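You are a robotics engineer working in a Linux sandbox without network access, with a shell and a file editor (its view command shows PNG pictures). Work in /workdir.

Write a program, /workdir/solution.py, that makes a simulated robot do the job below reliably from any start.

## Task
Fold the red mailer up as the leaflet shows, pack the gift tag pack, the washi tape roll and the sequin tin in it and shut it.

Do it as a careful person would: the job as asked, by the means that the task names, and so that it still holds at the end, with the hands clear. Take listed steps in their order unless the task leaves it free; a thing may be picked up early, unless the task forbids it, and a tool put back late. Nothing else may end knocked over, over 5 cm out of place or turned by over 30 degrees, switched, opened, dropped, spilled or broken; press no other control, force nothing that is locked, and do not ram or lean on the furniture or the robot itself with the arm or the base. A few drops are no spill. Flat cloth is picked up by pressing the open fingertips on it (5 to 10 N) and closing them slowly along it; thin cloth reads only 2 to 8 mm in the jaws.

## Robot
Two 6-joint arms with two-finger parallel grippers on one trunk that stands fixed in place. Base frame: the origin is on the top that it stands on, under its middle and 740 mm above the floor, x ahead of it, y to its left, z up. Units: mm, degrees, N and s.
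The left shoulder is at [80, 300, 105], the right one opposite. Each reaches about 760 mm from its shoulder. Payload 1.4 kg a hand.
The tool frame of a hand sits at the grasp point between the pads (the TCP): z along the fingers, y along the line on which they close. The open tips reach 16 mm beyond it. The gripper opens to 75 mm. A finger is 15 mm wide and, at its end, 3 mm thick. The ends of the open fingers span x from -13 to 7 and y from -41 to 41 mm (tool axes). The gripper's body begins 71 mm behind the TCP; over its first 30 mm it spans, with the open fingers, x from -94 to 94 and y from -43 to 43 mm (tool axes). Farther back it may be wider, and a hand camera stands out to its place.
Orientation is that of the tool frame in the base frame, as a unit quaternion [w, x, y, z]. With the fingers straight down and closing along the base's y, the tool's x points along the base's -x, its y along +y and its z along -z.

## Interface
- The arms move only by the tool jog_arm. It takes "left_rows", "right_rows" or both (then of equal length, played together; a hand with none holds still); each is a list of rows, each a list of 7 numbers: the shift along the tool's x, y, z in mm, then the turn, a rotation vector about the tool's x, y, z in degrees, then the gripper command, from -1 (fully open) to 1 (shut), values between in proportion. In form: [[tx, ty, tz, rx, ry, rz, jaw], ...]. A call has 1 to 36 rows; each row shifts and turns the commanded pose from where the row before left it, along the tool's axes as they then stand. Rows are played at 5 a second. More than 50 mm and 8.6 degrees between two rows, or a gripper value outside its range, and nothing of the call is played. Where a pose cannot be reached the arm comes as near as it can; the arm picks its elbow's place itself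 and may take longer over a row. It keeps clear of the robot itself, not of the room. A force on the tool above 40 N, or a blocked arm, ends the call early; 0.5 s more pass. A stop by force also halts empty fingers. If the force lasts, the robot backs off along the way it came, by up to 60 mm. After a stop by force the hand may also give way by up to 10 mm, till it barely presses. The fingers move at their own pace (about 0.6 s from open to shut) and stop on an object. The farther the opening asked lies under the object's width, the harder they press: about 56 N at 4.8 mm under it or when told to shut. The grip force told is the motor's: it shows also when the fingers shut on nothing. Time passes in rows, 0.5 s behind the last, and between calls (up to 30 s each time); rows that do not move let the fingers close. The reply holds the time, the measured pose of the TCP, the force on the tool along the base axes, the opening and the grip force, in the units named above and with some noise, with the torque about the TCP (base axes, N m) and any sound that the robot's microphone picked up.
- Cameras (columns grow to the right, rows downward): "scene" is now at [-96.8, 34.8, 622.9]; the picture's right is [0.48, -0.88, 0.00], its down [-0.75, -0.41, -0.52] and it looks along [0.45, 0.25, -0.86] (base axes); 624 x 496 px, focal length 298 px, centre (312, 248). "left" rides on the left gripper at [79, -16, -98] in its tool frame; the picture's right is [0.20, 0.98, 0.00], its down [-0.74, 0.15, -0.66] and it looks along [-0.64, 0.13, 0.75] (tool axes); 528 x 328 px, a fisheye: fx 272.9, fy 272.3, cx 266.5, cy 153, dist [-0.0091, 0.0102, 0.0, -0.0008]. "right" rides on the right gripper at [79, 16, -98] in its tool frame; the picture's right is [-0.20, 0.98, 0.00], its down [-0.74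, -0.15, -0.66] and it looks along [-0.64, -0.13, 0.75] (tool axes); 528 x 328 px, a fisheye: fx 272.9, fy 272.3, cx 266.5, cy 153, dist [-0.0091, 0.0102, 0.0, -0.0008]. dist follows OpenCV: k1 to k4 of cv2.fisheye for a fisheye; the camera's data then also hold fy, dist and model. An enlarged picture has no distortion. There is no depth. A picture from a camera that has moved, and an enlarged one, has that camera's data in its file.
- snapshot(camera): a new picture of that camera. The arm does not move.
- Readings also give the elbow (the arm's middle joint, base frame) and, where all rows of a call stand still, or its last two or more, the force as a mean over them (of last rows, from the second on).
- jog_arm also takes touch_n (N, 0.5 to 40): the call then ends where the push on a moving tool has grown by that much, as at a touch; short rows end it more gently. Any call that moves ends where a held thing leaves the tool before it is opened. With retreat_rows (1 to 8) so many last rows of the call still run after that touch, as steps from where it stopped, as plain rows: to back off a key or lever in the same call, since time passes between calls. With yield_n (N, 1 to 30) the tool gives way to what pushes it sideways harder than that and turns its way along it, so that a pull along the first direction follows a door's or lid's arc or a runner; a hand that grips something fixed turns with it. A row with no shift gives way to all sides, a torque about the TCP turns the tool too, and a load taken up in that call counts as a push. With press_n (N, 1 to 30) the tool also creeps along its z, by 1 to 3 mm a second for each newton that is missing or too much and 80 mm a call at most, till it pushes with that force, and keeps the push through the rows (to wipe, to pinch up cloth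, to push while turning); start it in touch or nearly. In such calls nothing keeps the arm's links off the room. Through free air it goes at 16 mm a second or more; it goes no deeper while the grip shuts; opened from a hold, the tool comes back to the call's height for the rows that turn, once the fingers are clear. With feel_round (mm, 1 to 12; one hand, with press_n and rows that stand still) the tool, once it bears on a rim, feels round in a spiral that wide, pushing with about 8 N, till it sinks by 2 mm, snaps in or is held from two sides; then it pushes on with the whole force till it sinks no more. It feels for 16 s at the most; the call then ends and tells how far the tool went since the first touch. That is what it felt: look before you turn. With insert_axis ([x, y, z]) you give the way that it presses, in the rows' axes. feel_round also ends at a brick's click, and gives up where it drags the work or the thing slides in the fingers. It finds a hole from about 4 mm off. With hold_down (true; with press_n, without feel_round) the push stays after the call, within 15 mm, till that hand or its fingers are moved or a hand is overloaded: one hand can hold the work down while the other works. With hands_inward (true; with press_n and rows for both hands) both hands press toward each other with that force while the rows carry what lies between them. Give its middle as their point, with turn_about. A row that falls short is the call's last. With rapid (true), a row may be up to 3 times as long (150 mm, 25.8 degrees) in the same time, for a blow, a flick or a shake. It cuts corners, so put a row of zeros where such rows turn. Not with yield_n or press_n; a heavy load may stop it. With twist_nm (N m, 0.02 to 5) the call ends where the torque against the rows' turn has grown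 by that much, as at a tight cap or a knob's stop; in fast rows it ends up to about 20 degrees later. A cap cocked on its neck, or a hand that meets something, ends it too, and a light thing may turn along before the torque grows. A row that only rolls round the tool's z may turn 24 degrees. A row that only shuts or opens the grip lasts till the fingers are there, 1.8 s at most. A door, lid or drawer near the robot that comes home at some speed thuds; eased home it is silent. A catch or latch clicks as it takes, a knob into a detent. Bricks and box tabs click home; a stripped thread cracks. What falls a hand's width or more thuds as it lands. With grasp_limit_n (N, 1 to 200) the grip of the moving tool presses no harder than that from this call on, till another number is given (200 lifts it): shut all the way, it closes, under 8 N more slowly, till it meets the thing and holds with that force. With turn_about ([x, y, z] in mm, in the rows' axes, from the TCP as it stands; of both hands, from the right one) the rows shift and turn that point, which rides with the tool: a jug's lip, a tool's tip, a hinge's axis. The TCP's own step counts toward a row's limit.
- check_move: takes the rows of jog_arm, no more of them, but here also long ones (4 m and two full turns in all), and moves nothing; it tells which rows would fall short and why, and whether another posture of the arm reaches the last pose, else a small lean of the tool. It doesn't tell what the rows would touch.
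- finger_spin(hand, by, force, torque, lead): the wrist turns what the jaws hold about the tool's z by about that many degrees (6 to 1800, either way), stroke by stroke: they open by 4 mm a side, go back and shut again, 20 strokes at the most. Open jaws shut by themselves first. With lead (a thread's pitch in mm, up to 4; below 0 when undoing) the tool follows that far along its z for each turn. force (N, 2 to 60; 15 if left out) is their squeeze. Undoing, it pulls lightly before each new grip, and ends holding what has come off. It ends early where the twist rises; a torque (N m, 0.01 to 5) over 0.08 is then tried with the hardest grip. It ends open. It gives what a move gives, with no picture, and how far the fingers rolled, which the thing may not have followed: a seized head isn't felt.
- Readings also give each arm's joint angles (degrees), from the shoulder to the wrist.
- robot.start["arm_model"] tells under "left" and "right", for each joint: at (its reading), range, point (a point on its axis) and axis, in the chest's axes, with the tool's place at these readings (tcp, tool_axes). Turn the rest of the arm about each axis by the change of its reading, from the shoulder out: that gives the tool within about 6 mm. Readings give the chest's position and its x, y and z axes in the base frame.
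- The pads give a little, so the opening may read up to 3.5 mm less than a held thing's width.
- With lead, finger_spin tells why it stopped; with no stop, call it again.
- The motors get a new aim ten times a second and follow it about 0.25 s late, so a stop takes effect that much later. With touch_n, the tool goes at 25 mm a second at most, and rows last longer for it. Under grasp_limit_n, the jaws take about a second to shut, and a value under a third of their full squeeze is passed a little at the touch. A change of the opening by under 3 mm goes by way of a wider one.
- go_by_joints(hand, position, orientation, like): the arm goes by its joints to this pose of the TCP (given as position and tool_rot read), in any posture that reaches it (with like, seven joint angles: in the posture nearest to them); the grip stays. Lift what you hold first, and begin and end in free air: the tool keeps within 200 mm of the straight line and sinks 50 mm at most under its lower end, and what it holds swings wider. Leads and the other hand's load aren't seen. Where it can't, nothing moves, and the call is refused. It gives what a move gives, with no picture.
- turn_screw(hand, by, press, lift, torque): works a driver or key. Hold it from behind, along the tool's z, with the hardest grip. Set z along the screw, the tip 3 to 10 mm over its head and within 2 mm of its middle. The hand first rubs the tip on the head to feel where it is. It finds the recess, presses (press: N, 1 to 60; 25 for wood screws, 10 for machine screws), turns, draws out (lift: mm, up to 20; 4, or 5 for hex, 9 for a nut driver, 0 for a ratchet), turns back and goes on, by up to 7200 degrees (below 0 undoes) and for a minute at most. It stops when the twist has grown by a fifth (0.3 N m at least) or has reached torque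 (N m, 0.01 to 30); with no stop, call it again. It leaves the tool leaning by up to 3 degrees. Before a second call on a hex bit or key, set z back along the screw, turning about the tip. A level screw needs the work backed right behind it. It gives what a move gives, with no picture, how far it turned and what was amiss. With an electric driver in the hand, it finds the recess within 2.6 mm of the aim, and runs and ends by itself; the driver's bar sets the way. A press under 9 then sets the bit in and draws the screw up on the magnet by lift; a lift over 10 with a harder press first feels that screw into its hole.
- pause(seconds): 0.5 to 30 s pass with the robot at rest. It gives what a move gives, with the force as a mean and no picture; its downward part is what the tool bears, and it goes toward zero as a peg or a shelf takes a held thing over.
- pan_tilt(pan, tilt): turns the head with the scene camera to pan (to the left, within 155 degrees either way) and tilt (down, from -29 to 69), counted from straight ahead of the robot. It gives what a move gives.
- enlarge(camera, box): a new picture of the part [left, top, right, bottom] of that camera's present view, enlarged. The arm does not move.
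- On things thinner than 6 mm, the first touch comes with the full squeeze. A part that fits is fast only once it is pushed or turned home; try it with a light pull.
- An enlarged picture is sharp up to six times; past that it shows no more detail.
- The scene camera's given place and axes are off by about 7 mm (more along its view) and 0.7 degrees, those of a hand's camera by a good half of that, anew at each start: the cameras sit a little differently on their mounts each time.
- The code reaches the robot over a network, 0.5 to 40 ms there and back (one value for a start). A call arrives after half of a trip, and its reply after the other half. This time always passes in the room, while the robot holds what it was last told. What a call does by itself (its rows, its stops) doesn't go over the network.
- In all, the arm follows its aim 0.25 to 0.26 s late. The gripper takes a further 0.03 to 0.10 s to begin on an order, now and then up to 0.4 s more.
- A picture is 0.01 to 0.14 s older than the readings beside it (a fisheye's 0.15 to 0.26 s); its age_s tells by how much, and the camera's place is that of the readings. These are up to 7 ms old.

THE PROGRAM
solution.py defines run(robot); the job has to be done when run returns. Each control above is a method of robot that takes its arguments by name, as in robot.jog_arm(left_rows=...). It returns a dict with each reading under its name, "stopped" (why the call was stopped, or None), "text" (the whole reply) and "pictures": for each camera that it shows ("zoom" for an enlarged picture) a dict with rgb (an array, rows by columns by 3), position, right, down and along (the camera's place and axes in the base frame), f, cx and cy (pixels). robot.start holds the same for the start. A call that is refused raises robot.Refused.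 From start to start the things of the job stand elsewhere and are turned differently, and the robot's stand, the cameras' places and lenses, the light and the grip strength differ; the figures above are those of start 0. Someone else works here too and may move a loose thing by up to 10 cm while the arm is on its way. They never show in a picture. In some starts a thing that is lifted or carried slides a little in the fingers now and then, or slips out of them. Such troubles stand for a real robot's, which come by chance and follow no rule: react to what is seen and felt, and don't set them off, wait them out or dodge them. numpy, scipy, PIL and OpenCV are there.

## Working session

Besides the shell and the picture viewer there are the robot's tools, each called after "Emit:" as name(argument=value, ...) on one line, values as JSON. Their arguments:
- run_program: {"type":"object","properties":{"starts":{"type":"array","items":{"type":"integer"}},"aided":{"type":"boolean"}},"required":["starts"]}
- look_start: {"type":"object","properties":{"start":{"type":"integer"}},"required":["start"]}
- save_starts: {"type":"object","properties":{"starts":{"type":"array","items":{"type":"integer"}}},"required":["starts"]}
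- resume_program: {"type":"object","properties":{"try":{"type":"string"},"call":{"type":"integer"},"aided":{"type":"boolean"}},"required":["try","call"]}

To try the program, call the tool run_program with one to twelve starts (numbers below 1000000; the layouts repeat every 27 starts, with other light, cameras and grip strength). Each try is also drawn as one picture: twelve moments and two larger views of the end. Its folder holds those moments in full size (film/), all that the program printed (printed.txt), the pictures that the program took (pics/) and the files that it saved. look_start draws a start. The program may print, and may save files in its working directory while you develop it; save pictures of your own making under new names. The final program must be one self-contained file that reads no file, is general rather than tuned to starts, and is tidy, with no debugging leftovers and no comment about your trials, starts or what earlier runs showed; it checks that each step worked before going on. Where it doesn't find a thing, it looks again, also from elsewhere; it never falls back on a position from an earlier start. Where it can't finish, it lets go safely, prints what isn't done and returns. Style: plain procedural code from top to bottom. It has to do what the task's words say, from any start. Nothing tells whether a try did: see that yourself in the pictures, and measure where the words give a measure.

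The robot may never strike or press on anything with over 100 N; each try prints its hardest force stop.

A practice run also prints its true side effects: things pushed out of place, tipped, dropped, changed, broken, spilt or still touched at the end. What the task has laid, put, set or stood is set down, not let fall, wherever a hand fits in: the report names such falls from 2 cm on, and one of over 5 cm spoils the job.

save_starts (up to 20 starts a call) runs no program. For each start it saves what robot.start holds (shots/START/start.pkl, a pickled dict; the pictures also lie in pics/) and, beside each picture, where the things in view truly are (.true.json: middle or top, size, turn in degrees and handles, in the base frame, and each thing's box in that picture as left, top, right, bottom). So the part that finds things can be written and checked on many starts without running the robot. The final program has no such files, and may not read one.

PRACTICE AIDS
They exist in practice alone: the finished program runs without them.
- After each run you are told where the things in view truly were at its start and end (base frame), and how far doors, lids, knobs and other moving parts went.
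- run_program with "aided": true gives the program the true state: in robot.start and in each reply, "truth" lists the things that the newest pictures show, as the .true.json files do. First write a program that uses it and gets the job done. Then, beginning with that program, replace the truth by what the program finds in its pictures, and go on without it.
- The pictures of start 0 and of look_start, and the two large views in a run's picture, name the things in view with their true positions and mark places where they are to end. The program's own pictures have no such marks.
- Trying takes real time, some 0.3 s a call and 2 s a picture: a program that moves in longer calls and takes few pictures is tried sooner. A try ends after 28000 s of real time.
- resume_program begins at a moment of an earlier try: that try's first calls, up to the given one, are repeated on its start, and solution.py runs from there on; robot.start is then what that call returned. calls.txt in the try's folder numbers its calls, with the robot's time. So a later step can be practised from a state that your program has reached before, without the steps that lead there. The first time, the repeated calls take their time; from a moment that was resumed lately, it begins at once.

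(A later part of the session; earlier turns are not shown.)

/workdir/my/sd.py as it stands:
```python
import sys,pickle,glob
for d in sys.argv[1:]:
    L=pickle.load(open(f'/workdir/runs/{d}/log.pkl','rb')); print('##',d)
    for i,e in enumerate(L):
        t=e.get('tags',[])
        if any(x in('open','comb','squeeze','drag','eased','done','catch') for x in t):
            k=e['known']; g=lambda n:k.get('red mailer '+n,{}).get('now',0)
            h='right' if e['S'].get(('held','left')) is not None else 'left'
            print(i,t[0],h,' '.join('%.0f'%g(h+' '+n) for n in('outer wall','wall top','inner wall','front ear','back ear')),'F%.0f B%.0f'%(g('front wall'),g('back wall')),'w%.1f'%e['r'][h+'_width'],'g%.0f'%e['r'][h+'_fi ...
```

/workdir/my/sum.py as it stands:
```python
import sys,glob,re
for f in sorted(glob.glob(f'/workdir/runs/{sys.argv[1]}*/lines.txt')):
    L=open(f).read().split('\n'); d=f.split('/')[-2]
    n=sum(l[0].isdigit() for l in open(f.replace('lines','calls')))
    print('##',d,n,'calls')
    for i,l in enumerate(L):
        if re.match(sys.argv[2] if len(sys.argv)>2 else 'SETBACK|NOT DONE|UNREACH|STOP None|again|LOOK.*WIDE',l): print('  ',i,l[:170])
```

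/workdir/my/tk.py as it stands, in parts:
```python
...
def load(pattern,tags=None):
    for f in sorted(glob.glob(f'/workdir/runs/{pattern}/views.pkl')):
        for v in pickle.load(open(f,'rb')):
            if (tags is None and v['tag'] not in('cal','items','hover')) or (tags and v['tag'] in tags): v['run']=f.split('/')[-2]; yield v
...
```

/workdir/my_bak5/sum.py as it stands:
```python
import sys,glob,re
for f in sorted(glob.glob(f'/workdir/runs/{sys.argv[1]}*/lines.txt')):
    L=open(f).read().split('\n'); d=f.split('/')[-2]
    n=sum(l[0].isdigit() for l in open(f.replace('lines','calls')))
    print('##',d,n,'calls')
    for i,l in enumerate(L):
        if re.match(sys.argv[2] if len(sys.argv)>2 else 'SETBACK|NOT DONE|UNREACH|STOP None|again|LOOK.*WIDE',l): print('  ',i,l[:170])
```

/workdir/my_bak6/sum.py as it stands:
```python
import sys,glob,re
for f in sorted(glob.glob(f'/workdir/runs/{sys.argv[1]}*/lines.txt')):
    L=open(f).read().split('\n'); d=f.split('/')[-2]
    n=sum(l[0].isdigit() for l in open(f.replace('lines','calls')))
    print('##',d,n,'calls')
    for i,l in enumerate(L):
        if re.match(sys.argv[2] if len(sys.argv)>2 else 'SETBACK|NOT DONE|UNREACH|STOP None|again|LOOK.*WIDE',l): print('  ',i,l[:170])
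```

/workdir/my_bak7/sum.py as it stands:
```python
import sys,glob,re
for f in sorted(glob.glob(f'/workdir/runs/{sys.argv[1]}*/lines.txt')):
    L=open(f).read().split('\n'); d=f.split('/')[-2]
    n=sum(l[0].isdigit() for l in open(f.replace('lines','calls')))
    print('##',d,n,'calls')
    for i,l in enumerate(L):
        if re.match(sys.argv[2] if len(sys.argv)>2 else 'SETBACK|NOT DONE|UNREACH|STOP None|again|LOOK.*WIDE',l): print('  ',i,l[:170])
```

```bash
cd /workdir; for s in 60 65; do python3 my/sd.py 086_start$s; done
```

```text
## 086_start60
225 open right 90 69 16 97 90 F91 B86 w58.1 g0 
226 comb right 89 75 37 97 89 F91 B86 w57.8 g0 
227 comb right 89 76 51 97 89 F91 B86 w49.9 g0 
228 comb right 89 75 68 97 89 F91 B86 w40.1 g0 
229 comb right 89 75 79 94 89 F91 B86 w32.2 g0 
231 squeeze right 90 69 111 90 90 F91 B86 w8.4 g47 
233 drag right 90 70 110 90 90 F91 B86 w9.1 g5 
234 drag right 90 80 100 90 90 F91 B86 w9.4 g5 click, click
236 eased right 90 80 99 90 90 F91 B86 w14.9 g0 
238 done right 90 80 99 90 90 F91 B86 w36.0 g0 
265 open left 77 92 8 95 88 F90 B86 w58.1 g0 
266 comb left 90 84 23 95 116 F90 B86 w58.1 g0 
267 comb left 91 68 47 111 116 F89 B86 w50.2 g1 
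268 comb left 88 88 56 93 90 F90 B86 w40.3 g0 
269 comb left 89 96 56 90 90 F90 B86 w35.5 g0 
271 squeeze left 90 70 110 90 90 F89 B91 w8.4 g58 
273 drag left 90 80 100 90 90 F89 B91 w9.4 g6 click, click
274 drag left 90 90 90 90 90 F90 B91 w9.4 g7 
276 eased left 90 90 90 91 90 F90 B91 w14.4 g1 
278 done left 90 90 90 90 90 F90 B91 w35.5 g0 
374 eased left 90 90 90 90 90 F90 B91 w34.8 g0 
## 086_start65
231 open right 84 80 9 97 88 F90 B83 w58.1 g0 
232 comb right 91 84 21 97 98 F90 B84 w58.0 g0 
233 comb right 90 92 31 97 92 F90 B85 w50.0 g0 
234 comb right 90 97 42 96 90 F90 B86 w40.1 g0 
235 comb right 90 98 54 94 90 F90 B86 w32.0 g1 
237 squeeze right 90 69 111 90 90 F90 B86 w8.5 g50 
239 drag right 90 81 100 90 90 F90 B86 w9.4 g5 click, click
240 drag right 90 82 98 90 90 F90 B86 w9.4 g5 
242 eased right 90 82 97 90 90 F90 B86 w12.9 g0 
244 done right 90 82 97 90 90 F90 B86 w35.9 g0 
271 open left 84 84 9 98 89 F89 B85 w58.1 g0 
272 comb left 90 96 13 98 90 F89 B85 w58.0 g0 
273 comb left 90 98 24 96 90 F89 B85 w50.0 g0 
274 comb left 90 98 43 94 90 F89 B85 w39.8 g0 
275 comb left 90 99 53 93 90 F89 B85 w32.0 g1 
277 squeeze left 90 73 107 90 90 F88 B85 w8.5 g50 
279 drag left 90 80 100 90 90 F88 B85 w9.4 g9 click, click
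280 drag left 90 83 97 90 90 F88 B85 w9.4 g4 
282 eased left 90 84 96 90 90 F88 B85 w14.5 g0 
284 done left 90 84 96 90 90 F88 B85 w35.5 g0 
378 eased left 90 84 96 90 90 F88 B86 w35.2 g0 
```

```bash
cd /workdir; python3 my/sum.py 086 'SETBACK|NOT DONE|STOP|again|INBOX' 2>/dev/null | sed -n '/start58/,$p' | cut -c1-200 | grep -v -E "INBOX.* 0\.[5-9]"
```

```text
## 086_start58 527 calls
   54 STOP stopped in row 4 (left hand): the held thing left the tool; the commanded pose is now the measured one []
## 086_start60 533 calls
   241 SETBACK bend_tuck row 1 steps farther than a row can; nothing moved
   249 SETBACK bend_tuck row 1 steps farther than a row can; nothing moved
   256 STOP None ['row 27 (row 27: joint 4, 6 at its end (1 is at the shoulder); short by 10.0 mm and 3.0 degrees)']
   257 STOP None ['row 2 (row 2: joint 4 at its end (1 is at the shoulder); short by 25.0 mm and 3.0 degrees)']
   279 STOP stopped in row 6 (left hand): the held thing left the tool; the commanded pose is now the measured one []
## 086_start62 652 calls
   166 STOP None ["row 9 (row 9: the arm would meet the robot's body; short by 10.0 mm and 2.0 degrees)"]
   190 STOP None ["row 1 (row 1: the arm would meet the robot's body; short by 3.0 mm and 3.0 degrees)"]
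   225 STOP stopped in row 2 (right hand): the force on the tool passed its limit at 40 N (the readings are from after the stop); the commanded pose is now the measured one []
   226 SETBACK build_side stopped in row 2 (right hand): the force on the tool passed its limit at 40 N (the readings are from after the stop); the commanded pose is now the mea
   227 STOP None ['row 7 (row 7: joint 4 at its end (1 is at the shoulder); short by 8.0 mm and 0.0 degrees)']
   242 STOP stopped in row 4 (right hand): the held thing left the tool; the commanded pose is now the measured one []
   278 SETBACK fetch the gift tag pack is not under the hand
   284 INBOX gift tag pack 0.28 [191.   43.1   6. ] (array([ 353.1, -310.3,   14. ]), -59.0, 0)
   285 INBOX gift tag pack 0.28 [197.   41.1   6. ] (array([ 353.1, -310.3,   14. ]), -59.0, 0)
   311 INBOX washi tape roll 0.48 [317.3  19.    6. ] (array([318.4,  17.6,  11. ]), -91.0, 0)
   340 SETBACK bend_wings row 1 steps farther than a row can; nothing moved
   392 STOP stopped in row 8 (left hand): the held thing left the tool; the commanded pose is now the measured one []
## 086_start64 543 calls
   21 STOP stopped in row 6 (right hand): the force on the tool passed its limit at 40 N (the readings are from after the stop); the commanded pose is now the measured one []
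   197 SETBACK fetch a finger came down on something
   200 INBOX washi tape roll 0.11 [278.   33.8   6. ] (array([291.6, 560.2,  14. ]), 55.0, 0)
   201 INBOX washi tape roll 0.39 [344.  -48.2   6. ] (array([291.6, 560.2,  14. ]), 55.0, 0)
## 086_start65 520 calls
   259 STOP stopped in row 5 (left hand): the held thing left the tool; the commanded pose is now the measured one []
   263 STOP stopped in row 6 (left hand): the held thing left the tool; the commanded pose is now the measured one []
## 086_start67 518 calls
## 086_start68 546 calls
   160 STOP stopped in row 4 (left hand): the force on the tool passed its limit at 42 N (the readings are from after the stop); the commanded pose is now the measured one []
   161 SETBACK build_side stopped in row 4 (left hand): the force on the tool passed its limit at 42 N (the readings are from after the stop); the commanded pose is now the meas
   171 STOP stopped in row 4 (left hand): the held thing left the tool; the commanded pose is now the measured one []
   276 STOP stopped in row 8 (left hand): the held thing left the tool; the commanded pose is now the measured one []
## 086_start69 527 calls
   268 STOP stopped in row 2 (left hand): the held thing left the tool; the commanded pose is now the measured one []
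## 086_start7 448 calls
   266 NOT DONE lock a side wall
## 086_start70 556 calls
   24 STOP stopped in row 6 (right hand): the force on the tool passed its limit at 40 N (the readings are from after the stop); the commanded pose is now the measured one []
   200 STOP stopped in row 2 (left hand): the held thing left the tool; the commanded pose is now the measured one []
   201 SETBACK fetch nothing in the fingers
   207 SETBACK fetch a finger came down on something
   210 INBOX sequin tin -0.30 [284.4  42.5   6. ] (array([130.5, 630.3,  14. ]), 80.0, 0)
   211 INBOX sequin tin -0.06 [185.4  90.5   6. ] (array([130.5, 630.3,  14. ]), 80.0, 0)
```

```bash
cd /workdir; sed -n 165,235p runs/086_start7/lines.txt | cut -c1-170
```

```text
ROOMY (275,0,270)  [ 0. 14.  0.] 1
astride l -38,-83,21 F -0,-0,1 w75 (284,-5,271) F49 B73 L-4 be+-12 fe-97 be-87
held l -39,-67,25 F 2,1,17 w2 (275,17,270) F83 B74 L-4 be+-12 fe-97 be-87
LOOK steady_front (274,17,271) F83 B74 L-5 be+-14 be-90 fe-90 mis891 WIDE | err
by r 142,-82,26 F 0,-1,1 w0 (275,17,270) F83 B74 L-4 be+-12 fe-97 be-87
ear r 125,-31,33 F 2,-2,1 w0 (275,17,270) F83 B74 L-4 fe+54 be+-12 fe-97 be-87
ear r 92,-24,33 F 2,-2,-0 w0 (275,17,270) F82 B74 L-4 fe+98 be+-12 fe-97 be-87
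ear r 62,-52,25 F 1,0,-0 w0 (275,17,270) F82 B74 L-4 fe+161 be+-12 fe-97 be-87
5s r 62,-51,25 F 0,3,1 w0 (274,17,270) F82 B74 L-4 fe+162 be+-12 fe-97 be-87
free r 170,-14,55 F -0,0,-1 w0 (274,17,270) F82 B74 L-4 fe+94 be+-12 fe-97 be-87
LOOK turn_in_ear (274,18,271) F83 B74 L-5 be+-14 be-90 fe-90 fe+98 mis886 WIDE | err
by r 135,97,17 F 0,-0,1 w0 (274,17,270) F82 B74 L-4 fe+94 be+-12 fe-97 be-87
ear r 120,33,33 F 1,1,-0 w0 (274,17,270) F82 B77 L-4 fe+94 be+60 fe-97 be-87
ear r 86,27,38 F 1,3,-1 w0 (274,17,270) F82 B74 L-4 fe+94 be+105 fe-97 be-87
ear r 57,50,35 F 2,-3,0 w0 (274,17,270) F82 B68 L-4 fe+94 be+154 fe-97 be-87
5s r 57,50,35 F 1,-2,0 w0 (274,17,270) F82 B68 L-4 fe+94 be+155 fe-97 be-87
free r 164,8,61 F -1,-1,-1 w0 (274,17,270) F82 B68 L-4 fe+94 be+90 fe-97 be-87
LOOK turn_in_ear (273,18,271) F83 B68 L-5 be+101 be-90 fe-90 fe+90 mis780 WIDE | err
behind r 85,105,39 F 4,-1,1 w0 (275,19,271) F82 B70 L-4 fe+94 be+90 fe-97 be-87
square r 80,67,33 F 2,7,0 w0 (273,18,270) F83 B92 L-4 fe+94 be+90 fe-97 be-87
free r 147,87,44 F -2,-2,1 w0 (273,18,270) F83 B86 L-4 fe+94 be+90 fe-97 be-87
LOOK erect_side (273,19,271) F83 B87 L-5 be+90 be-90 fe-90 fe+90 mis676  | err
tilted r 248,2,13 F 2,1,2 w0 (274,20,270) F81 B85 L-4 fe+94 be+90 fe-97 be-87 o-7 tilt8
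under r 208,2,12 F 2,1,1 w0 (274,20,270) F81 B85 L-4 fe+94 be+90 fe-97 be-87 o-7 tilt8
upright l -38,-63,24 F 1,1,16 w2 (273,21,270) F91 B84 L-4 fe+94 be+90 o+9 t+6 i+5 fe-97 be-87
roll r 176,-5,71 F 1,1,-1 w0 (273,21,270) F91 B84 L-4 fe+94 be+90 o+37 t+8 i+7 fe-97 be-87
roll r 94,-12,99 F 2,1,-1 w0 (273,21,270) F91 B84 L-4 fe+94 be+90 o+90 t+5 i+4 fe-97 be-87
roll r 68,-12,70 F 2,-0,3 w0 (273,21,270) F91 B84 L-4 fe+94 be+92 o+90 t+90 i+11 fe-97 be-87
open r 94,-9,67 F 1,0,3 w58 (273,21,270) F91 B85 L-4 fe+94 be+86 o+47 t+95 i+7 fe-97 be-87
comb r 100,-12,51 F 2,1,7 w58 (273,21,270) F91 B87 L-4 fe+94 be+80 o+32 t+112 i+6 fe-97 be-87
comb r 110,-12,33 F 3,1,4 w51 (273,21,270) F91 B90 L-4 fe+93 be+93 o+15 t+132 i+7 fe-97 be-87
comb r 104,-11,22 F 2,0,3 w40 (273,21,270) F91 B87 L-4 fe+96 be+96 t+151 i+7 fe-97 be-87
comb r 104,-10,22 F 1,-0,9 w33 (273,21,270) F91 B87 L-4 fe+95 be+95 t+154 i+6 fe-97 be-87
squeeze r 89,0,34 F 4,-7,12 w2 (279,24,273) F91 B86 L-4 fe+95 be+95 t+152 i+9 fe-97 be-87
done r 95,-42,80 F 1,-0,-1 w70 (273,18,269) F91 B83 L-4 fe+94 be+90 o+12 t+88 fe-97 be-87
LOOK erect_side (287,22,268) F53 B82 L-5 be-90 fe-90 mis927 WIDE | err i++84
ROOMY (275,0,270)  [ 0. 14.  0.] 1
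astride l -38,-83,19 F 0,2,1 w75 (287,20,267) F52 B81 L-4 fe+94 be+90 o+13 t+87 fe-96 be-87
held l -43,-66,24 F 0,1,16 w2 (276,13,271) F83 B79 L-4 fe+94 be+90 o+13 t+87 fe-96 be-87
LOOK steady_front (275,15,271) F83 B80 L-5 be-90 fe-90 mis677  | err i++84
behind r 75,105,41 F 0,0,2 w0 (276,13,271) F83 B79 L-4 fe+94 be+90 o+14 t+87 fe-96 be-87
square r 76,66,34 F 2,5,1 w0 (274,13,270) F83 B92 L-4 fe+94 be+90 o+14 t+87 fe-96 be-87
free r 143,90,48 F -1,-2,0 w0 (274,13,270) F83 B86 L-4 fe+94 be+90 o+14 t+87 fe-96 be-87
LOOK erect_side (274,14,271) F83 B87 L-5 be-90 fe-90 mis639  | err i++84
tilted r 244,-1,22 F 0,-0,6 w0 (273,14,270) F81 B85 L-4 fe+94 be+90 o+14 t+87 fe-96 be-87 o-8 tilt8
under r 208,1,17 F 2,1,7 w0 (273,14,270) F81 B85 L-4 fe+94 be+90 o+14 t+87 fe-96 be-87 o-8 tilt8
upright l -42,-62,26 F -0,0,19 w2 (272,12,270) F91 B84 L-4 fe+94 be+90 o+14 t+87 fe-96 be-87
roll r 174,-6,61 F 1,-0,-1 w0 (272,12,270) F91 B84 L-4 fe+94 be+90 o+14 t+87 fe-96 be-87
roll r 92,-13,84 F 0,-0,-0 w0 (272,12,270) F91 B84 L-4 fe+94 be+90 o+37 t+107 fe-96 be-87
roll r 71,-15,46 F 2,-1,-0 w0 (272,12,270) F91 B84 L-4 fe+94 be+90 o+23 t+87 fe-96 be-87
open r 86,-12,51 F -3,0,1 w58 (272,12,270) F91 B84 L-4 fe+56 be+90 o+3 t+86 fe-96 be-87
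comb r 82,-9,34 F 2,-0,2 w58 (272,12,270) F91 B84 L-4 fe+53 be+90 t+86 fe-96 be-87
comb r 81,-4,19 F -0,0,3 w50 (272,12,269) F91 B84 L-4 fe+44 be+90 t+86 fe-96 be-87
comb r 85,-6,10 F -1,-0,6 w40 (272,12,270) F91 B84 L-4 fe+35 be+90 t+85 fe-96 be-87
comb r 84,-5,9 F -2,-2,8 w32 (272,12,270) F91 B84 L-4 fe+35 be+90 t+85 fe-96 be-87
squeeze r 93,17,11 F 2,-3,5 w2 (274,13,271) F91 B85 L-4 fe+31 be+90 t+85 fe-96 be-87
done r 100,-45,63 F 2,1,-2 w70 (273,13,270) F91 B85 L-4 fe+21 be+90 t+85 fe-96 be-87
LOOK erect_side (292,14,268) F53 B84 L-5 be-90 fe-90 mis980 WIDE | err i++105 t+-19 fe++44
ROOMY (275,0,270)  [ 0. 14.  0.] 1
astride l -37,-80,22 F -0,0,1 w75 (291,12,268) F53 B83 L-4 fe+46 be+90 o+12 t+85 fe-96 be-87
held l -40,-66,23 F 2,2,18 w2 (273,16,270) F83 B80 L-4 fe+46 be+90 o+12 t+85 fe-96 be-87
LOOK steady_front (273,17,271) F83 B80 L-5 be-90 fe-90 mis785 WIDE | err i++105 t+-19 fe++44
behind r 79,106,26 F -0,-1,0 w0 (273,16,270) F82 B80 L-4 fe+46 be+90 o+11 t+85 fe-96 be-87
square r 82,67,18 F 1,5,1 w0 (271,15,270) F83 B92 L-4 fe+46 be+90 o+11 t+85 fe-95 be-87
free r 147,90,35 F -1,-3,-0 w0 (271,15,270) F83 B86 L-4 fe+46 be+90 o+11 t+85 fe-95 be-87
LOOK erect_side (271,17,270) F83 B87 L-5 be-90 fe-90 mis744 WIDE | err i++105 t+-19 fe++44
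tilted r 250,-0,11 F 1,1,1 w0 (272,16,270) F81 B84 L-4 fe+46 be+90 o+12 t+85 fe-95 be-87 o-8 tilt8
under r 212,4,7 F 3,1,4 w0 (272,16,270) F82 B84 L-4 fe+46 be+90 o+12 t+85 fe-95 be-87 o-8 tilt8
upright l -40,-61,24 F 0,-0,17 w2 (271,15,270) F91 B84 L-4 fe+45 be+90 o+3 t+85 fe-95 be-87
roll r 174,-8,66 F 0,-0,-0 w0 (271,15,270) F91 B84 L-4 fe+45 be+90 o+3 t+85 fe-95 be-87
roll r 92,-14,91 F 0,0,-1 w0 (271,15,270) F91 B84 L-4 fe+45 be+90 t+87 fe-95 be-87
```

View /workdir/runs/086_start7/film.png

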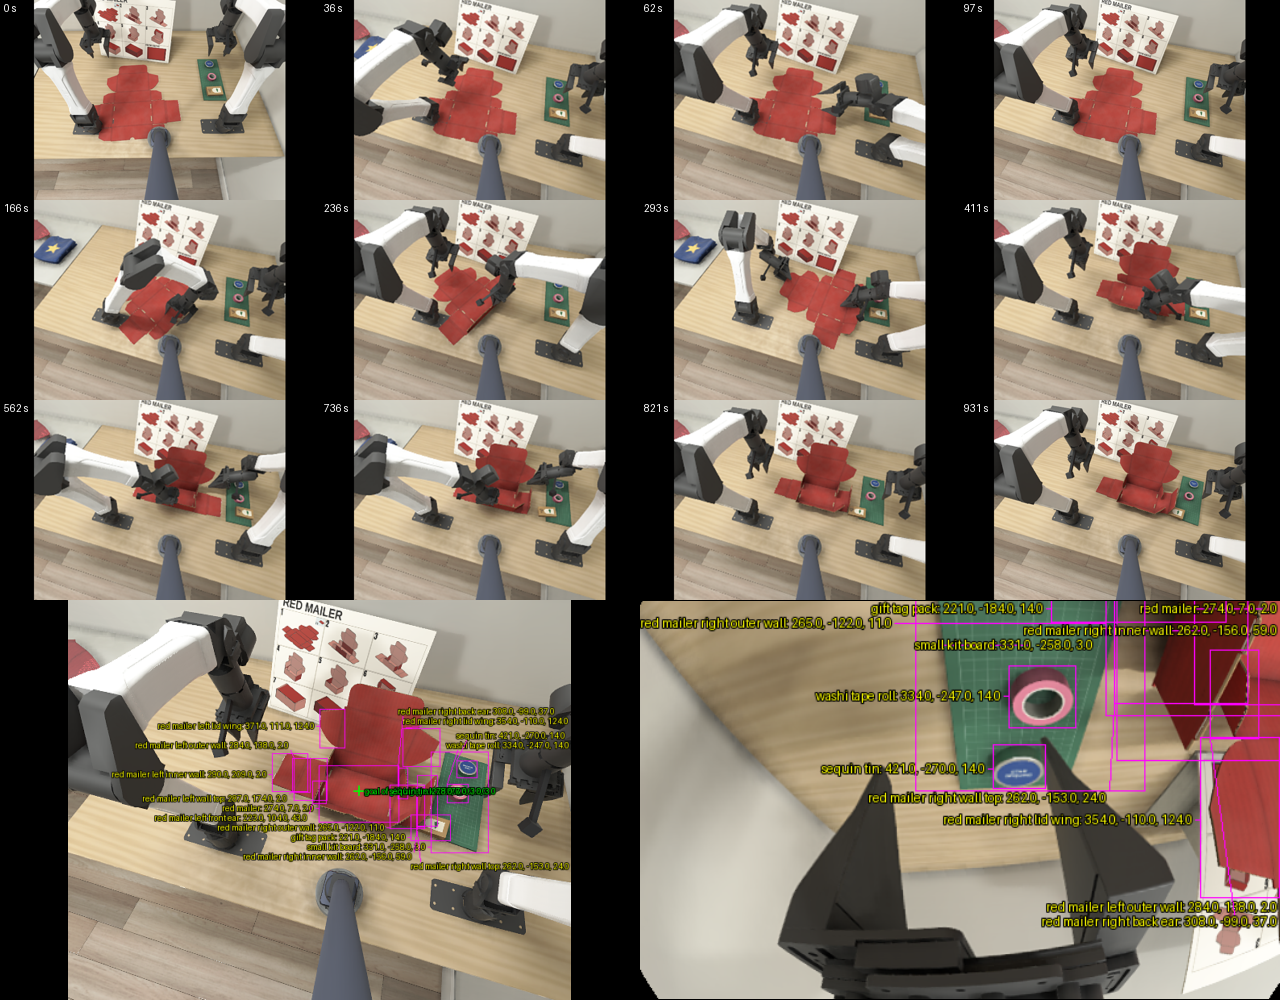

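```bash
cd /workdir; cat > /tmp/op.py <<'EOF'
import pickle,glob,sys,re
for d in sorted(glob.glob('/workdir/runs/08[46]_start*')):
    try: L=pickle.load(open(d+'/log.pkl','rb'))
    except: continue
    lines=open(d+'/lines.txt').read().split('\n')
    idx=[i for i,l in enumerate(lines) if l.startswith('open ')]
    ev=[i for i,e in enumerate(L) if 'open' in e.get('tags',[])]
    for i,j in zip(idx,ev):
        h='right' if lines[i][5]=='r' else 'left'
        g=lambda e:'/'.join('%.0f'%e['known'].get('red mailer '+h+' '+n,{}).get('now',0) for n in('outer wall','wall top','inner wall'))
        print(d[-11:],h[0],'roll',' '.join(lines[i-1].split()[2:5]),g(L[j-3]),'|',g(L[j-2]),g(L[j-1]),'open',' '.join(lines[i].split()[2:5]),g(L[j]),'| comb',g(L[j+1]),g(L[j+4]), lines[i].split()[6])
EOF
python3 /tmp/op.py
```

```text
084_start32 r roll 63,-15,79 F 2,-2,2 90/68/13 | 87/76/12 89/77/10 open 89,-14,77 F -2,0,3 84/81/10 | comb 91/83/22 90/98/54 (267,6,269)
084_start32 l roll -66,-15,76 F -3,-1,2 90/72/12 | 88/79/10 87/81/9 open -88,-14,74 F 2,2,2 82/86/9 | comb 91/88/16 90/99/55 (277,-5,270)
084_start35 r roll 61,-10,78 F 2,-2,3 90/70/13 | 84/81/11 87/82/9 open 88,-9,76 F -2,1,2 84/85/9 | comb 90/83/23 90/99/54 (266,34,270)
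084_start35 l roll -66,-18,76 F -2,-1,2 91/75/12 | 76/91/10 78/91/8 open -90,-18,74 F 2,0,1 75/94/8 | comb 91/90/12 89/98/55 (278,-6,269)
084_start50 r roll 64,-8,75 F 3,0,1 90/75/12 | 79/89/10 82/88/8 open 86,-7,75 F -2,1,2 79/90/8 | comb 91/90/13 89/96/58 (271,3,269)
084_start50 l roll -63,-17,76 F -1,-1,2 90/74/12 | 76/89/11 79/91/9 open -88,-16,75 F 1,0,1 76/93/8 | comb 78/68/48 89/98/57 (279,-3,269)
084_start53 r roll 64,-10,78 F 3,-1,1 91/69/12 | 89/75/10 88/78/9 open 89,-9,76 F -2,1,2 84/82/9 | comb 90/95/13 90/99/52 (273,4,270)
084_start53 l roll -65,-14,78 F -3,-1,1 90/70/12 | 89/76/10 88/78/9 open -90,-14,77 F 1,0,3 83/83/9 | comb 90/98/10 90/99/53 (276,-4,270)
084_start58 r roll 63,-9,77 F 1,-1,2 91/73/12 | 87/80/10 88/81/9 open 86,-8,76 F -2,-0,1 84/84/9 | comb 91/84/20 90/98/54 (272,3,270)
084_start58 l roll -70,-22,72 F -2,0,3 90/79/11 | 73/92/10 78/90/8 open -95,-21,75 F -1,0,1 75/91/8 | comb 77/75/38 89/98/55 (272,-8,270)
084_start59 r roll 63,-8,78 F 3,-1,1 90/70/11 | 89/76/10 88/78/9 open 89,-7,77 F -1,2,3 85/81/9 | comb 91/85/22 90/98/52 (271,4,270)
084_start59 l roll -67,-12,77 F -2,-1,2 90/71/12 | 90/75/10 89/77/9 open -92,-10,76 F 1,1,2 84/82/9 | comb 90/96/12 90/99/53 (275,-5,271)
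084_start60 r roll 71,-8,79 F 3,-1,4 90/64/16 | 90/66/17 90/68/18 open 89,-7,76 F -2,1,3 89/71/17 | comb 89/76/36 88/77/78 (270,5,270)
084_start63 r roll 65,-11,79 F 2,-0,2 90/67/12 | 89/71/10 89/74/10 open 90,-10,79 F -2,1,2 85/78/9 | comb 90/91/13 90/99/52 (274,4,270)
084_start63 l roll -66,-15,75 F -1,-0,2 90/75/11 | 77/91/10 80/90/8 open -89,-14,73 F 3,0,2 75/95/8 | comb 90/91/12 89/97/57 (275,-5,270)
/084_start8 r roll 63,-14,77 F 1,-0,3 90/71/13 | 78/87/12 82/88/9 open 85,-14,74 F -2,0,2 80/88/10 | comb 91/80/25 89/98/57 (267,36,272)
/084_start8 l roll -66,-14,77 F -3,-1,1 90/73/12 | 86/80/10 87/80/9 open -91,-13,76 F 2,1,2 84/84/9 | comb 90/98/10 90/98/54 (277,-5,270)
086_start34 r roll 66,-10,72 F 3,-1,2 90/85/10 | 79/92/9 74/93/11 open 95,-9,70 F -1,1,2 47/88/7 | comb 43/98/3 -0/146/6 (272,18,270)
086_start34 r roll 68,-15,49 F 3,-1,-0 23/85/1 | 22/85/1 13/85/1 open 82,-12,54 F -3,1,1 3/84/1 | comb 1/84/1 2/83/1 (272,12,270)
086_start34 r roll 69,-17,53 F 1,-0,0 3/84/2 | 3/84/2 3/84/2 open 96,-16,55 F -1,1,0 3/84/2 | comb 2/84/2 2/84/1 (271,16,270)
086_start34 r roll 67,-16,59 F 2,-1,-0 3/84/1 | 3/84/1 3/84/1 open 92,-15,59 F -1,1,-1 3/84/1 | comb 3/84/1 3/84/1 (271,16,270)
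086_start35 r roll 79,-17,73 F 3,-1,9 91/80/13 | 88/85/7 82/90/8 open 83,-14,70 F -4,1,2 84/88/12 | comb 90/80/35 90/98/57 (271,38,270)
086_start35 l roll -66,-17,75 F -3,-0,2 91/75/12 | 77/89/11 78/92/9 open -88,-16,74 F 1,1,1 77/93/8 | comb 91/90/12 89/98/57 (277,-3,269)
086_start58 r roll 62,-6,76 F 2,-0,2 91/74/12 | 80/87/10 83/87/8 open 87,-6,75 F -1,1,2 80/90/8 | comb 91/85/16 89/96/59 (272,2,270)
086_start58 l roll -63,-14,79 F -1,-1,2 90/66/12 | 88/74/10 88/75/9 open -88,-14,79 F 3,1,2 85/78/9 | comb 90/94/10 90/98/54 (275,-6,270)
086_start60 r roll 69,-7,79 F 3,0,4 90/64/15 | 90/66/17 90/68/17 open 88,-6,78 F -2,-1,2 90/69/16 | comb 89/75/37 89/75/79 (270,4,270)
086_start60 l roll -65,-12,76 F -1,1,2 90/76/11 | 79/88/10 81/88/9 open -87,-12,74 F 2,0,2 77/92/8 | comb 90/84/23 89/96/56 (276,-3,271)
086_start62 r roll 70,-11,74 F 3,-1,3 90/78/12 | 81/89/10 80/89/10 open 82,-10,74 F -3,0,3 78/89/12 | comb 80/88/14 90/85/7 (266,30,270)
086_start62 l roll -64,-17,77 F -3,-1,1 90/73/12 | 88/77/10 86/81/9 open -90,-16,76 F 2,1,3 81/86/9 | comb 90/96/11 90/98/55 (277,-3,270)
086_start64 r roll 62,-9,77 F 2,-1,2 90/73/12 | 88/78/10 88/80/9 open 86,-8,76 F -2,0,3 82/86/9 | comb 91/84/19 90/98/58 (272,1,270)
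086_start64 l roll -70,-12,78 F -3,-1,2 90/69/12 | 90/73/10 89/76/9 open -92,-12,76 F 3,0,2 83/83/9 | comb 90/96/11 90/98/54 (275,-6,269)
086_start65 r roll 63,-11,78 F 1,-1,2 90/67/13 | 89/73/11 88/77/10 open 90,-11,77 F -2,1,2 84/80/9 | comb 91/84/21 90/98/54 (271,8,270)
086_start65 l roll -63,-15,76 F -3,-1,1 90/72/12 | 89/77/10 86/82/9 open -88,-15,75 F 2,0,2 84/84/9 | comb 90/96/13 90/99/53 (277,-2,270)
086_start67 r roll 64,-7,78 F 3,-1,2 90/70/12 | 88/75/10 89/76/10 open 90,-6,77 F -2,1,2 85/81/10 | comb 90/85/22 90/98/53 (272,3,270)
086_start67 l roll -63,-11,78 F -3,-1,1 90/69/12 | 89/74/10 89/75/9 open -89,-11,78 F 1,0,3 84/80/9 | comb 90/96/10 89/98/52 (275,-5,270)
086_start68 r roll 67,-13,74 F 2,-1,1 91/76/11 | 81/87/10 84/86/8 open 89,-12,73 F -2,0,2 81/89/9 | comb 91/80/26 90/98/56 (274,3,270)
086_start68 l roll -65,-14,74 F -3,-1,2 91/77/11 | 76/92/11 78/93/8 open -85,-13,73 F 2,0,2 75/94/9 | comb 78/93/11 83/98/1 (277,-3,270)
086_start69 r roll 65,-12,79 F 3,-1,2 90/67/12 | 89/73/11 89/76/9 open 91,-12,78 F -2,1,3 83/81/9 | comb 90/93/13 90/99/52 (273,4,270)
086_start69 l roll -65,-12,77 F -1,-0,2 90/74/12 | 77/90/11 80/90/8 open -89,-12,74 F 2,1,2 76/94/8 | comb 90/90/13 89/98/57 (275,-5,270)
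/086_start7 r roll 68,-12,70 F 2,-0,3 90/90/11 | 85/92/8 76/93/9 open 94,-9,67 F 1,0,3 47/95/7 | comb 32/112/6 -0/154/6 (273,21,270)
/086_start7 r roll 71,-15,46 F 2,-1,-0 23/87/1 | 20/87/1 9/87/1 open 86,-12,51 F -3,0,1 3/86/1 | comb 2/86/1 2/85/1 (272,12,270)
/086_start7 r roll 69,-16,52 F 0,-0,-1 2/87/2 | 2/87/2 2/87/2 open 94,-16,53 F -2,1,0 2/87/2 | comb 2/87/2 2/86/1 (271,15,270)
/086_start7 r roll 59,-21,55 F 1,0,-1 4/87/1 | 4/87/1 4/87/1 open 83,-20,57 F -1,-1,0 4/87/1 | comb 3/87/1 5/87/1 (276,7,270)
086_start70 r roll 64,-10,77 F 2,-0,2 90/72/12 | 87/80/10 86/82/9 open 88,-10,76 F -1,0,3 84/84/9 | comb 90/85/22 90/99/56 (271,4,270)
086_start70 l roll -63,-17,77 F -3,-1,1 90/72/12 | 88/78/10 87/80/9 open -85,-16,76 F 2,1,3 84/84/9 | comb 90/96/10 90/99/53 (277,-4,269)
```

```bash
cd /workdir; sed -n 212,262p runs/086_start62/lines.txt | cut -c1-150; echo; sed -n 148,178p runs/086_start68/lines.txt | cut -c1-150; python3 my/sd.py 086_start68 086_start62
```

```text
square r 83,66,31 F 2,6,-1 w0 (265,29,269) F82 B92 L-10 fe+95 be+87 fe-96 be-85
free r 149,84,44 F -0,-2,0 w0 (265,29,270) F82 B84 L-10 fe+95 be+87 fe-96 be-85
LOOK erect_side (264,29,270) F83 B85 L-12 be+90 be-90 fe-90 fe+90 mis580  | err
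tilted r 252,-4,13 F 1,1,0 w0 (266,31,270) F80 B83 L-10 fe+95 be+87 fe-96 be-85 o-8 tilt8
under r 212,-2,10 F 2,2,1 w0 (266,31,270) F80 B83 L-10 fe+95 be+87 fe-96 be-85 o-8 tilt8
upright l -41,-65,22 F -0,0,16 w2 (266,30,270) F90 B83 L-10 fe+95 be+87 o+8 t+5 i+4 fe-96 be-85
roll r 177,-9,72 F 2,1,-1 w0 (266,30,270) F90 B83 L-10 fe+95 be+87 o+37 t+8 i+7 fe-96 be-85
roll r 97,-12,101 F 2,-1,-0 w0 (266,31,270) F90 B83 L-10 fe+95 be+89 o+89 t+6 i+5 fe-96 be-85
roll r 70,-11,74 F 3,-1,3 w0 (266,31,270) F90 B83 L-10 fe+95 be+92 o+90 t+78 i+12 fe-96 be-85
open r 82,-10,74 F -3,0,3 w58 (266,30,270) F90 B84 L-10 fe+95 be+87 o+78 t+89 i+12 fe-96 be-85
comb r 77,-11,70 F 2,-4,17 w58 (266,30,270) F90 B84 L-10 fe+95 be+93 o+80 t+88 i+14 fe-96 be-85
comb r 79,-8,68 F 2,-6,24 w51 (266,30,270) F90 B84 L-10 fe+95 be+88 o+83 t+90 i+9 fe-96 be-85
comb r 78,-9,66 F 3,-6,29 w40 (266,30,270) F90 B84 L-10 fe+95 be+92 o+90 t+84 i+7 fe-96 be-85
comb r 83,-9,65 F 3,-8,30 w32 (266,31,270) F90 B84 L-10 fe+97 be+92 o+90 t+85 i+7 fe-96 be-85
STOP stopped in row 2 (right hand): the force on the tool passed its limit at 40 N (the readings are from after the stop); the commanded pose is now t
SETBACK build_side stopped in row 2 (right hand): the force on the tool passed its limit at 40 N (the readings are from after the stop); the commanded
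STOP None ['row 7 (row 7: joint 4 at its end (1 is at the shoulder); short by 8.0 mm and 0.0 degrees)']
LOOK erect_side (286,32,269) F55 B81 L-12 be-90 fe-90 mis586  | err x-4 i++99 t++27
ROOMY (275,0,270)  [ 8.  20.  -3.5] 1
astride l -36,-84,21 F 0,0,1 w75 (289,31,269) F52 B80 L-10 fe+95 be+87 o+50 t+50 fe-96 be-85
held l -39,-68,26 F -0,1,16 w2 (282,22,267) F83 B78 L-10 fe+95 be+87 o+49 t+50 fe-96 be-85
LOOK steady_front (281,22,267) F83 B80 L-12 be-90 fe-90 mis687  | err i++99 t++27
behind r 74,101,37 F 1,-0,2 w0 (282,22,267) F83 B78 L-10 fe+95 be+87 o+49 t+50 fe-96 be-85
square r 73,67,33 F 1,6,-0 w0 (279,21,265) F83 B92 L-10 fe+95 be+88 o+49 t+50 fe-96 be-85
free r 138,88,44 F -2,-3,-0 w0 (279,21,265) F83 B85 L-10 fe+95 be+87 o+49 t+50 fe-96 be-85
LOOK erect_side (279,22,266) F83 B87 L-12 be-90 fe-90 mis779 WIDE | err i++99 t++27
upright l -39,-63,27 F 2,2,18 w2 (279,20,266) F91 B83 L-10 fe+95 be+87 o+49 t+50 fe-96 be-85
by r 118,-19,64 F 0,0,1 w72 (279,20,266) F91 B83 L-10 fe+95 be+87 o+75 t+64 fe-96 be-85
catch r 81,-14,65 F 1,-2,-1 w72 (279,20,266) F91 B83 L-10 fe+95 be+91 o+90 t+71 i+4 fe-96 be-85
catch r 66,-9,64 F 3,-1,-0 w72 (279,20,266) F91 B83 L-10 fe+95 be+93 o+90 t+79 i+6 fe-96 be-85
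catch r 61,-7,57 F 4,-1,1 w72 (279,20,266) F91 B84 L-10 fe+95 be+93 o+90 t+86 i+13 fe-96 be-85
STOP stopped in row 4 (right hand): the held thing left the tool; the commanded pose is now the measured one []
comb r 70,-8,52 F 1,-0,2 w58 (280,20,266) F91 B86 L-10 fe+95 be+91 o+90 t+96 i+15 fe-96 be-85
comb r 73,-7,41 F 1,-1,3 w50 (280,20,266) F91 B86 L-10 fe+95 be+90 o+90 t+99 i+26 fe-96 be-85
comb r 79,-9,30 F 1,-0,2 w39 (280,20,266) F91 B86 L-10 fe+95 be+90 o+90 t+99 i+45 fe-96 be-85
comb r 83,-10,21 F 1,0,1 w30 (280,20,266) F91 B86 L-10 fe+94 be+90 o+90 t+99 i+59 fe-96 be-85
squeeze r 94,10,22 F 1,-1,2 w8 (281,21,266) F90 B85 L-10 fe-96 be-85
HEARD click, click
drag r 94,12,18 F 1,-3,6 w9 (281,21,266) F91 B85 L-10 fe-96 be-85
drag r 99,8,9 F 0,-1,25 w9 (281,21,266) F91 B85 L-10 fe-96 be-85
eased r 93,12,16 F -0,-0,0 w14 (281,21,266) F91 B85 L-10 fe-96 be-85
done r 94,-46,83 F 0,-0,-1 w36 (281,21,266) F91 B85 L-10 fe-96 be-85
LOOK erect_side (280,22,266) F85 B87 L-12 be+90 be-90 fe-90 fe+90 o+88 t+95 i+62 mis818 WIDE | err i+-28
astride r 34,-66,22 F -0,0,0 w75 (281,21,266) F84 B85 L-10 fe-96 be-85
held r 39,-64,17 F -0,-2,18 w2 (269,-3,271) F84 B85 L-10 fe-96 be-85
LOOK steady_front (270,-2,271) F83 B87 L-12 be-90 fe-90 mis696  | err
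tilted l -253,-5,15 F -0,-0,1 w0 (271,-5,270) F84 B85 L-10 fe-96 be-85 tilt8
under l -211,-5,12 F -2,1,-1 w0 (271,-5,270) F84 B85 L-10 fe-96 be-85 tilt8
upright r 38,-62,18 F -0,-1,16 w2 (276,-3,270) F90 B85 L-10 fe-96 be-85 o-10 t-5 i-5
roll l -175,-14,76 F -0,-0,-2 w0 (277,-3,270) F90 B85 L-10 fe-96 be-85 o-40 t-8 i-7
roll l -94,-17,105 F -2,-0,-0 w0 (277,-3,270) F90 B85 L-10 fe-96 be-90 o-90 t-7 i-5

held r 40,-65,19 F -1,-1,17 w2 (271,-2,270) F84 B86 fe-98 be-84
LOOK steady_front (271,-2,270) F83 B88 be-90 fe-90 mis0  | err
tilted l -253,0,12 F 0,0,1 w0 (272,-5,270) F84 B86 fe-98 be-84 tilt8
under l -210,0,10 F -2,2,-1 w0 (272,-5,270) F84 B86 fe-98 be-84 tilt8
upright r 40,-63,19 F -0,0,15 w2 (277,-3,270) F89 B86 fe-98 be-84 o-9 t-5 i-5
roll l -174,-9,73 F -1,-1,-1 w0 (277,-3,270) F89 B86 fe-98 be-84 o-39 t-8 i-7
roll l -95,-13,101 F -2,0,-1 w0 (277,-3,270) F89 B86 fe-98 be-90 o-90 t-6 i-5
roll l -65,-14,74 F -3,-1,2 w0 (277,-3,270) F89 B86 fe-98 be-93 o-91 t-77 i-11
open l -85,-13,73 F 2,0,2 w58 (277,-3,270) F89 B86 fe-98 be-87 o-75 t-94 i-9
comb l -80,-15,69 F -2,-3,14 w58 (278,-3,270) F89 B86 fe-98 be-93 o-78 t-93 i-11
comb l -83,-15,67 F -3,-6,24 w50 (278,-3,270) F89 B86 fe-98 be-92 o-79 t-95 i-7
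comb l -87,-16,65 F -2,-8,30 w41 (278,-3,270) F89 B86 fe-98 be-90 o-80 t-97 i-3
comb l -89,-16,64 F -2,-10,35 w32 (278,-3,270) F89 B86 fe-98 be-89 o-83 t-98
STOP stopped in row 4 (left hand): the force on the tool passed its limit at 42 N (the readings are from after the stop); the commanded pose is now th
SETBACK build_side stopped in row 4 (left hand): the force on the tool passed its limit at 42 N (the readings are from after the stop); the commanded 
LOOK erect_side (277,-4,270) F84 B88 mis640  | err i-+89 t-+39
astride r 35,-64,22 F 1,0,0 w75 (277,-3,270) F84 B86 fe-98 be-85 o-41 t-49
held r 39,-66,20 F 2,1,18 w2 (272,-1,270) F84 B86 fe-98 be-85 o-41 t-49
LOOK steady_front (272,-2,270) F83 B88 mis679  | err i-+89 t-+39
upright r 39,-63,20 F 1,-1,16 w2 (276,1,270) F90 B86 fe-98 be-85 o-41 t-49
by l -137,-20,56 F -0,1,-0 w72 (276,1,270) F90 B86 fe-98 be-85 o-58 t-66
catch l -98,-22,60 F -3,0,-0 w72 (276,1,270) F90 B86 fe-98 be-89 o-86 t-71
catch l -74,-16,65 F -3,-1,-2 w72 (276,1,270) F90 B86 fe-98 be-90 o-90 t-78 i-4
catch l -63,-11,55 F -5,-1,0 w72 (276,1,270) F90 B86 fe-98 be-90 o-90 t-92 i-6
STOP stopped in row 4 (left hand): the held thing left the tool; the commanded pose is now the measured one []
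comb l -72,-10,50 F -2,-0,0 w58 (276,1,270) F90 B86 fe-92 be-90 o-89 t-92 i-22
comb l -75,-10,41 F 0,-0,3 w50 (276,1,270) F90 B86 fe-92 be-90 o-90 t-99 i-27
comb l -80,-10,30 F -0,-1,2 w40 (276,1,270) F90 B86 fe-92 be-90 o-90 t-99 i-44
comb l -84,-10,23 F 1,1,2 w32 (276,1,270) F90 B86 fe-92 be-90 o-90 t-98 i-57
squeeze l -95,5,22 F 1,0,2 w8 (278,-1,269) F89 B86
HEARD click, click
## 086_start68
224 open right 81 89 9 97 88 F91 B84 w58.0 g0 
225 comb right 91 80 26 99 105 F91 B86 w58.0 g0 
226 comb right 90 90 38 97 90 F91 B86 w50.0 g0 
227 comb right 89 98 44 94 90 F91 B86 w43.2 g0 
228 comb right 90 98 56 93 90 F91 B86 w32.0 g1 
230 squeeze right 90 69 111 90 90 F91 B86 w8.6 g52 
232 drag right 90 81 100 90 90 F91 B86 w9.4 g5 click, click
233 drag right 90 83 98 90 90 F91 B86 w9.4 g5 
235 eased right 90 83 96 90 90 F91 B86 w14.8 g1 
237 done right 90 83 96 90 90 F91 B86 w35.6 g0 
264 open left 75 94 9 98 87 F89 B86 w58.0 g0 
265 comb left 78 93 11 98 93 F89 B86 w58.0 g0 
266 comb left 79 95 7 98 92 F89 B86 w50.4 g2 
267 comb left 80 97 3 98 90 F89 B86 w40.7 g1 
268 comb left 83 98 1 98 89 F89 B86 w32.0 g2 
293 catch left 86 71 2 98 89 F90 B86 w71.6 g0 
294 catch left 90 78 4 98 90 F90 B86 w71.6 g0 
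295 catch left 90 92 6 98 90 F90 B86 w72.0 g2 
297 comb left 89 92 22 92 90 F90 B86 w58.0 g0 
298 comb left 90 99 27 92 90 F90 B86 w50.0 g0 
299 comb left 90 99 44 92 90 F90 B86 w40.0 g1 
300 comb left 90 98 57 92 90 F90 B86 w31.7 g1 
302 squeeze left 90 68 112 90 90 F89 B86 w8.3 g52 
304 drag left 90 80 100 90 90 F89 B86 w9.4 g5 click, click
305 drag left 90 85 95 90 90 F90 B86 w9.4 g4 
307 eased left 90 86 93 90 90 F90 B86 w14.4 g0 
309 done left 90 86 93 90 90 F90 B86 w36.4 g0 
404 eased left 90 86 93 90 90 F90 B86 w34.9 g0 
## 086_start62
269 open right 78 89 12 95 87 F90 B84 w58.1 g0 
270 comb right 80 88 14 95 93 F90 B84 w58.5 g2 
271 comb right 83 90 9 95 88 F90 B84 w50.7 g1 
272 comb right 90 84 7 95 92 F90 B84 w39.8 g0 
273 comb right 90 85 7 97 92 F90 B84 w32.0 g2 
303 catch right 90 71 4 95 91 F91 B83 w71.6 g0 
304 catch right 90 79 6 95 93 F91 B83 w71.6 g0 
305 catch right 90 86 13 95 93 F91 B84 w72.1 g4 
307 comb right 90 96 15 95 91 F91 B86 w58.5 g0 
308 comb right 90 99 26 95 90 F91 B86 w50.3 g0 
309 comb right 90 99 45 95 90 F91 B86 w39.3 g2 
310 comb right 90 99 59 94 90 F91 B86 w29.8 g1 
312 squeeze right 90 70 110 90 90 F90 B85 w8.5 g45 
314 drag right 90 80 100 90 90 F91 B85 w9.4 g5 click, click
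315 drag right 90 90 90 90 90 F91 B85 w9.4 g4 
317 eased right 90 90 90 90 90 F91 B85 w14.5 g0 
319 done right 90 90 90 90 90 F91 B85 w36.4 g0 
346 open left 81 86 9 96 88 F90 B85 w58.1 g0 
347 comb left 90 96 11 96 90 F90 B85 w58.0 g0 
348 comb left 90 98 24 96 90 F90 B85 w50.2 g0 
349 comb left 90 98 42 95 90 F90 B85 w40.1 g1 
350 comb left 90 98 55 93 90 F90 B85 w32.5 g1 
352 squeeze left 90 71 109 90 90 F88 B85 w8.3 g51 
354 drag left 90 82 99 90 90 F89 B85 w9.4 g5 click, click
355 drag left 90 90 91 90 90 F89 B85 w9.4 g5 
357 eased left 90 90 90 91 90 F89 B85 w14.5 g1 
359 done left 90 90 90 90 90 F89 B85 w36.6 g0 
474 eased left 90 90 90 90 90 F89 B86 w35.4 g0 
```

```bash
cd /workdir; cat > my/mv.py <<'EOF'
import pickle,sys,glob,numpy as np
for d in sorted(glob.glob(f'/workdir/runs/{sys.argv[1]}*/log.pkl')):
    L=pickle.load(open(d,'rb')); last={}; tag=''; out=[]
    for i,e in enumerate(L):
        tag=(e.get('tags') or [tag])[-1]
        for n,k in e['known'].items():
            if 'red mailer' in n: continue
            c=np.array(k['centre'])
            if n in last and np.linalg.norm(c-last[n])>(4 if 'board' in n or 'leaf' in n else 7) : out.append(f'{i}:{tag}:{n.split()[-1]}{(c-last[n]).round().astype(int).tolist()}'); last[n]=c
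            last.setdefault(n,c)
        if 'erected' in e.get('tags',[]) and len(sys.argv)<3: break
    print(d.split('/')[-2],*out[:14])
EOF
python3 my/mv.py 086; grep -h "^comb" runs/08[46]_start*/lines.txt | awk '{split($3,a,","); printf "%s%s", a[3], (NR%4?" ":" | ")}'; echo; sed -n 15,30p runs/086_start64/lines.txt | cut -c1-150;  sed -n 18,30p runs/086_start70/lines.txt | cut -c1-150
```

```text
086_start34 169:L:steady_front:pack[-2, -7, 0] 191:L:turn_in_ear:board[-2, -5, 0] 209:5s:pack[6, -13, 0] 210:L:turn_in_ear:pack[2, -8, 0] 229:under:pack[0, 42, 0] 265:L:erect_side:pack[-12, -9, 0] 267:L:erect_side:pack[-4, 20, 7] 269:under:pack[0, 33, -1] 271:roll:pack[-2, 0, -7] 307:L:erect_side:pack[-5, 11, 0] 307:L:erect_side:roll[-2, 7, 0] 307:L:erect_side:board[-2, 7, 0] 309:under:roll[5, 30, 1] 347:L:erect_side:pack[-4, 16, 0]
086_start35 258:under:roll[4, 14, 0]
086_start58
086_start60
086_start62 193:L:steady_front:tin[2, -8, 0] 224:L:turn_in_ear:board[1, -6, 0] 262:under:roll[3, 21, 0] 300:upright:pack[-40, -63, 0] 300:upright:roll[-49, -47, 0] 300:upright:tin[-8, -5, 0]
086_start64
086_start65
086_start67
086_start68
086_start69
086_start7 202:L:turn_in_ear:board[-1, -4, 0] 208:astride:pack[-1, -7, 0] 217:ear:pack[9, 1, 0] 220:5s:pack[3, -16, 0] 221:L:turn_in_ear:pack[1, -8, 0] 238:L:erect_side:pack[-2, 8, 0] 240:under:pack[3, 43, 0] 276:L:erect_side:pack[-18, -16, 0] 278:L:erect_side:pack[-3, 13, 8] 280:under:pack[2, 36, -4] 318:L:erect_side:pack[-9, 18, -5] 318:L:erect_side:board[-2, 4, 0] 320:under:pack[3, 27, 0] 320:under:roll[3, 37, 2]
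086_start70
60 45 36 27 | 60 42 32 24 | 62 43 33 26 | 60 54 32 25 | 61 53 30 27 | 64 49 33 25 | 58 45 35 28 | 57 44 33 26 | 61 45 33 27 | 66 53 33 27 | 60 45 35 29 | 58 46 35 28 | 58 43 34 25 | 46 46 44 42 | 47 47 47 47 | 45 41 31 27 | 60 47 36 28 | 60 53 31 25 | 60 42 32 24 | 57 44 34 27 | 54 38 27 25 | 47 41 26 9 | 44 37 12 10 | 46 38 30 13 | 53 43 29 20 | 61 53 32 24 | 62 51 32 26 | 59 47 36 27 | 58 44 33 26 | 59 53 31 25 | 70 68 66 65 | 52 41 30 21 | 57 45 33 25 | 62 42 32 24 | 59 46 35 28 | 61 44 34 26 | 57 44 33 27 | 60 46 36 28 | 59 47 37 31 | 60 41 30 24 | 69 67 65 64 | 50 41 30 23 | 59 46 34 28 | 61 53 32 25 | 51 33 22 22 | 34 19 10 9 | 42 34 12 10 | 49 42 23 19 | 60 45 33 25 | 58 45 35 28 | 
abut r -28,-128,2 F 1,-6,5 w75 (246,10,47) 
anchored r -29,-56,4 F -0,0,20 w75 (246,10,47) 
 r -28,-130,1 F -0,0,20 w75 (246,10,47) 
squeezed r -28,-56,4 F 2,-0,20 w69 (247,8,47) 
8.1
flip r -29,-55,4 F 1,-4,24 w69 (247,9,47) F12
g 10.9
STOP stopped in row 6 (right hand): the force on the tool passed its limit at 40 N (the readings are from after the stop); the commanded pose is now t
flipped r -28,-55,39 F 1,-0,-1 w75 (246,9,47) F7
LOOK raise_front (247,10,48) F7 mis150  | err
flip ease right 4.009425867322887 [ 0.  0. -1.]
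abut r -28,-129,2 F 3,-4,6 w75 (246,9,47) F7
anchored r -29,-56,4 F 3,-3,20 w75 (246,9,47) F7
 r -28,-130,1 F 3,-3,20 w75 (246,9,47) F7
squeezed r -29,-56,4 F 1,-3,20 w69 (247,8,47) F7
11.3
abut r -31,-131,3 F 2,-7,7 w75 (249,-19,88) 
anchored r -30,-59,4 F 2,-1,21 w75 (249,-19,88) 
 r -29,-133,1 F 2,-1,21 w75 (249,-19,88) 
squeezed r -29,-60,4 F 2,-3,20 w65 (251,-20,88) 
7.4
flip r -31,-57,2 F 3,-3,25 w65 (251,-20,88) F13
g 13.7
STOP stopped in row 6 (right hand): the force on the tool passed its limit at 40 N (the readings are from after the stop); the commanded pose is now t
flipped r -34,-62,40 F -1,-0,-1 w75 (244,-20,88) F4
LOOK raise_front (245,-20,88) F4 mis77  | err
flip ease right 4.015917598332398 [ 0.  0. -1.]
abut r -26,-133,3 F 1,-5,5 w75 (244,-20,88) F4
anchored r -26,-61,4 F 1,-2,20 w75 (244,-20,88) F4
```

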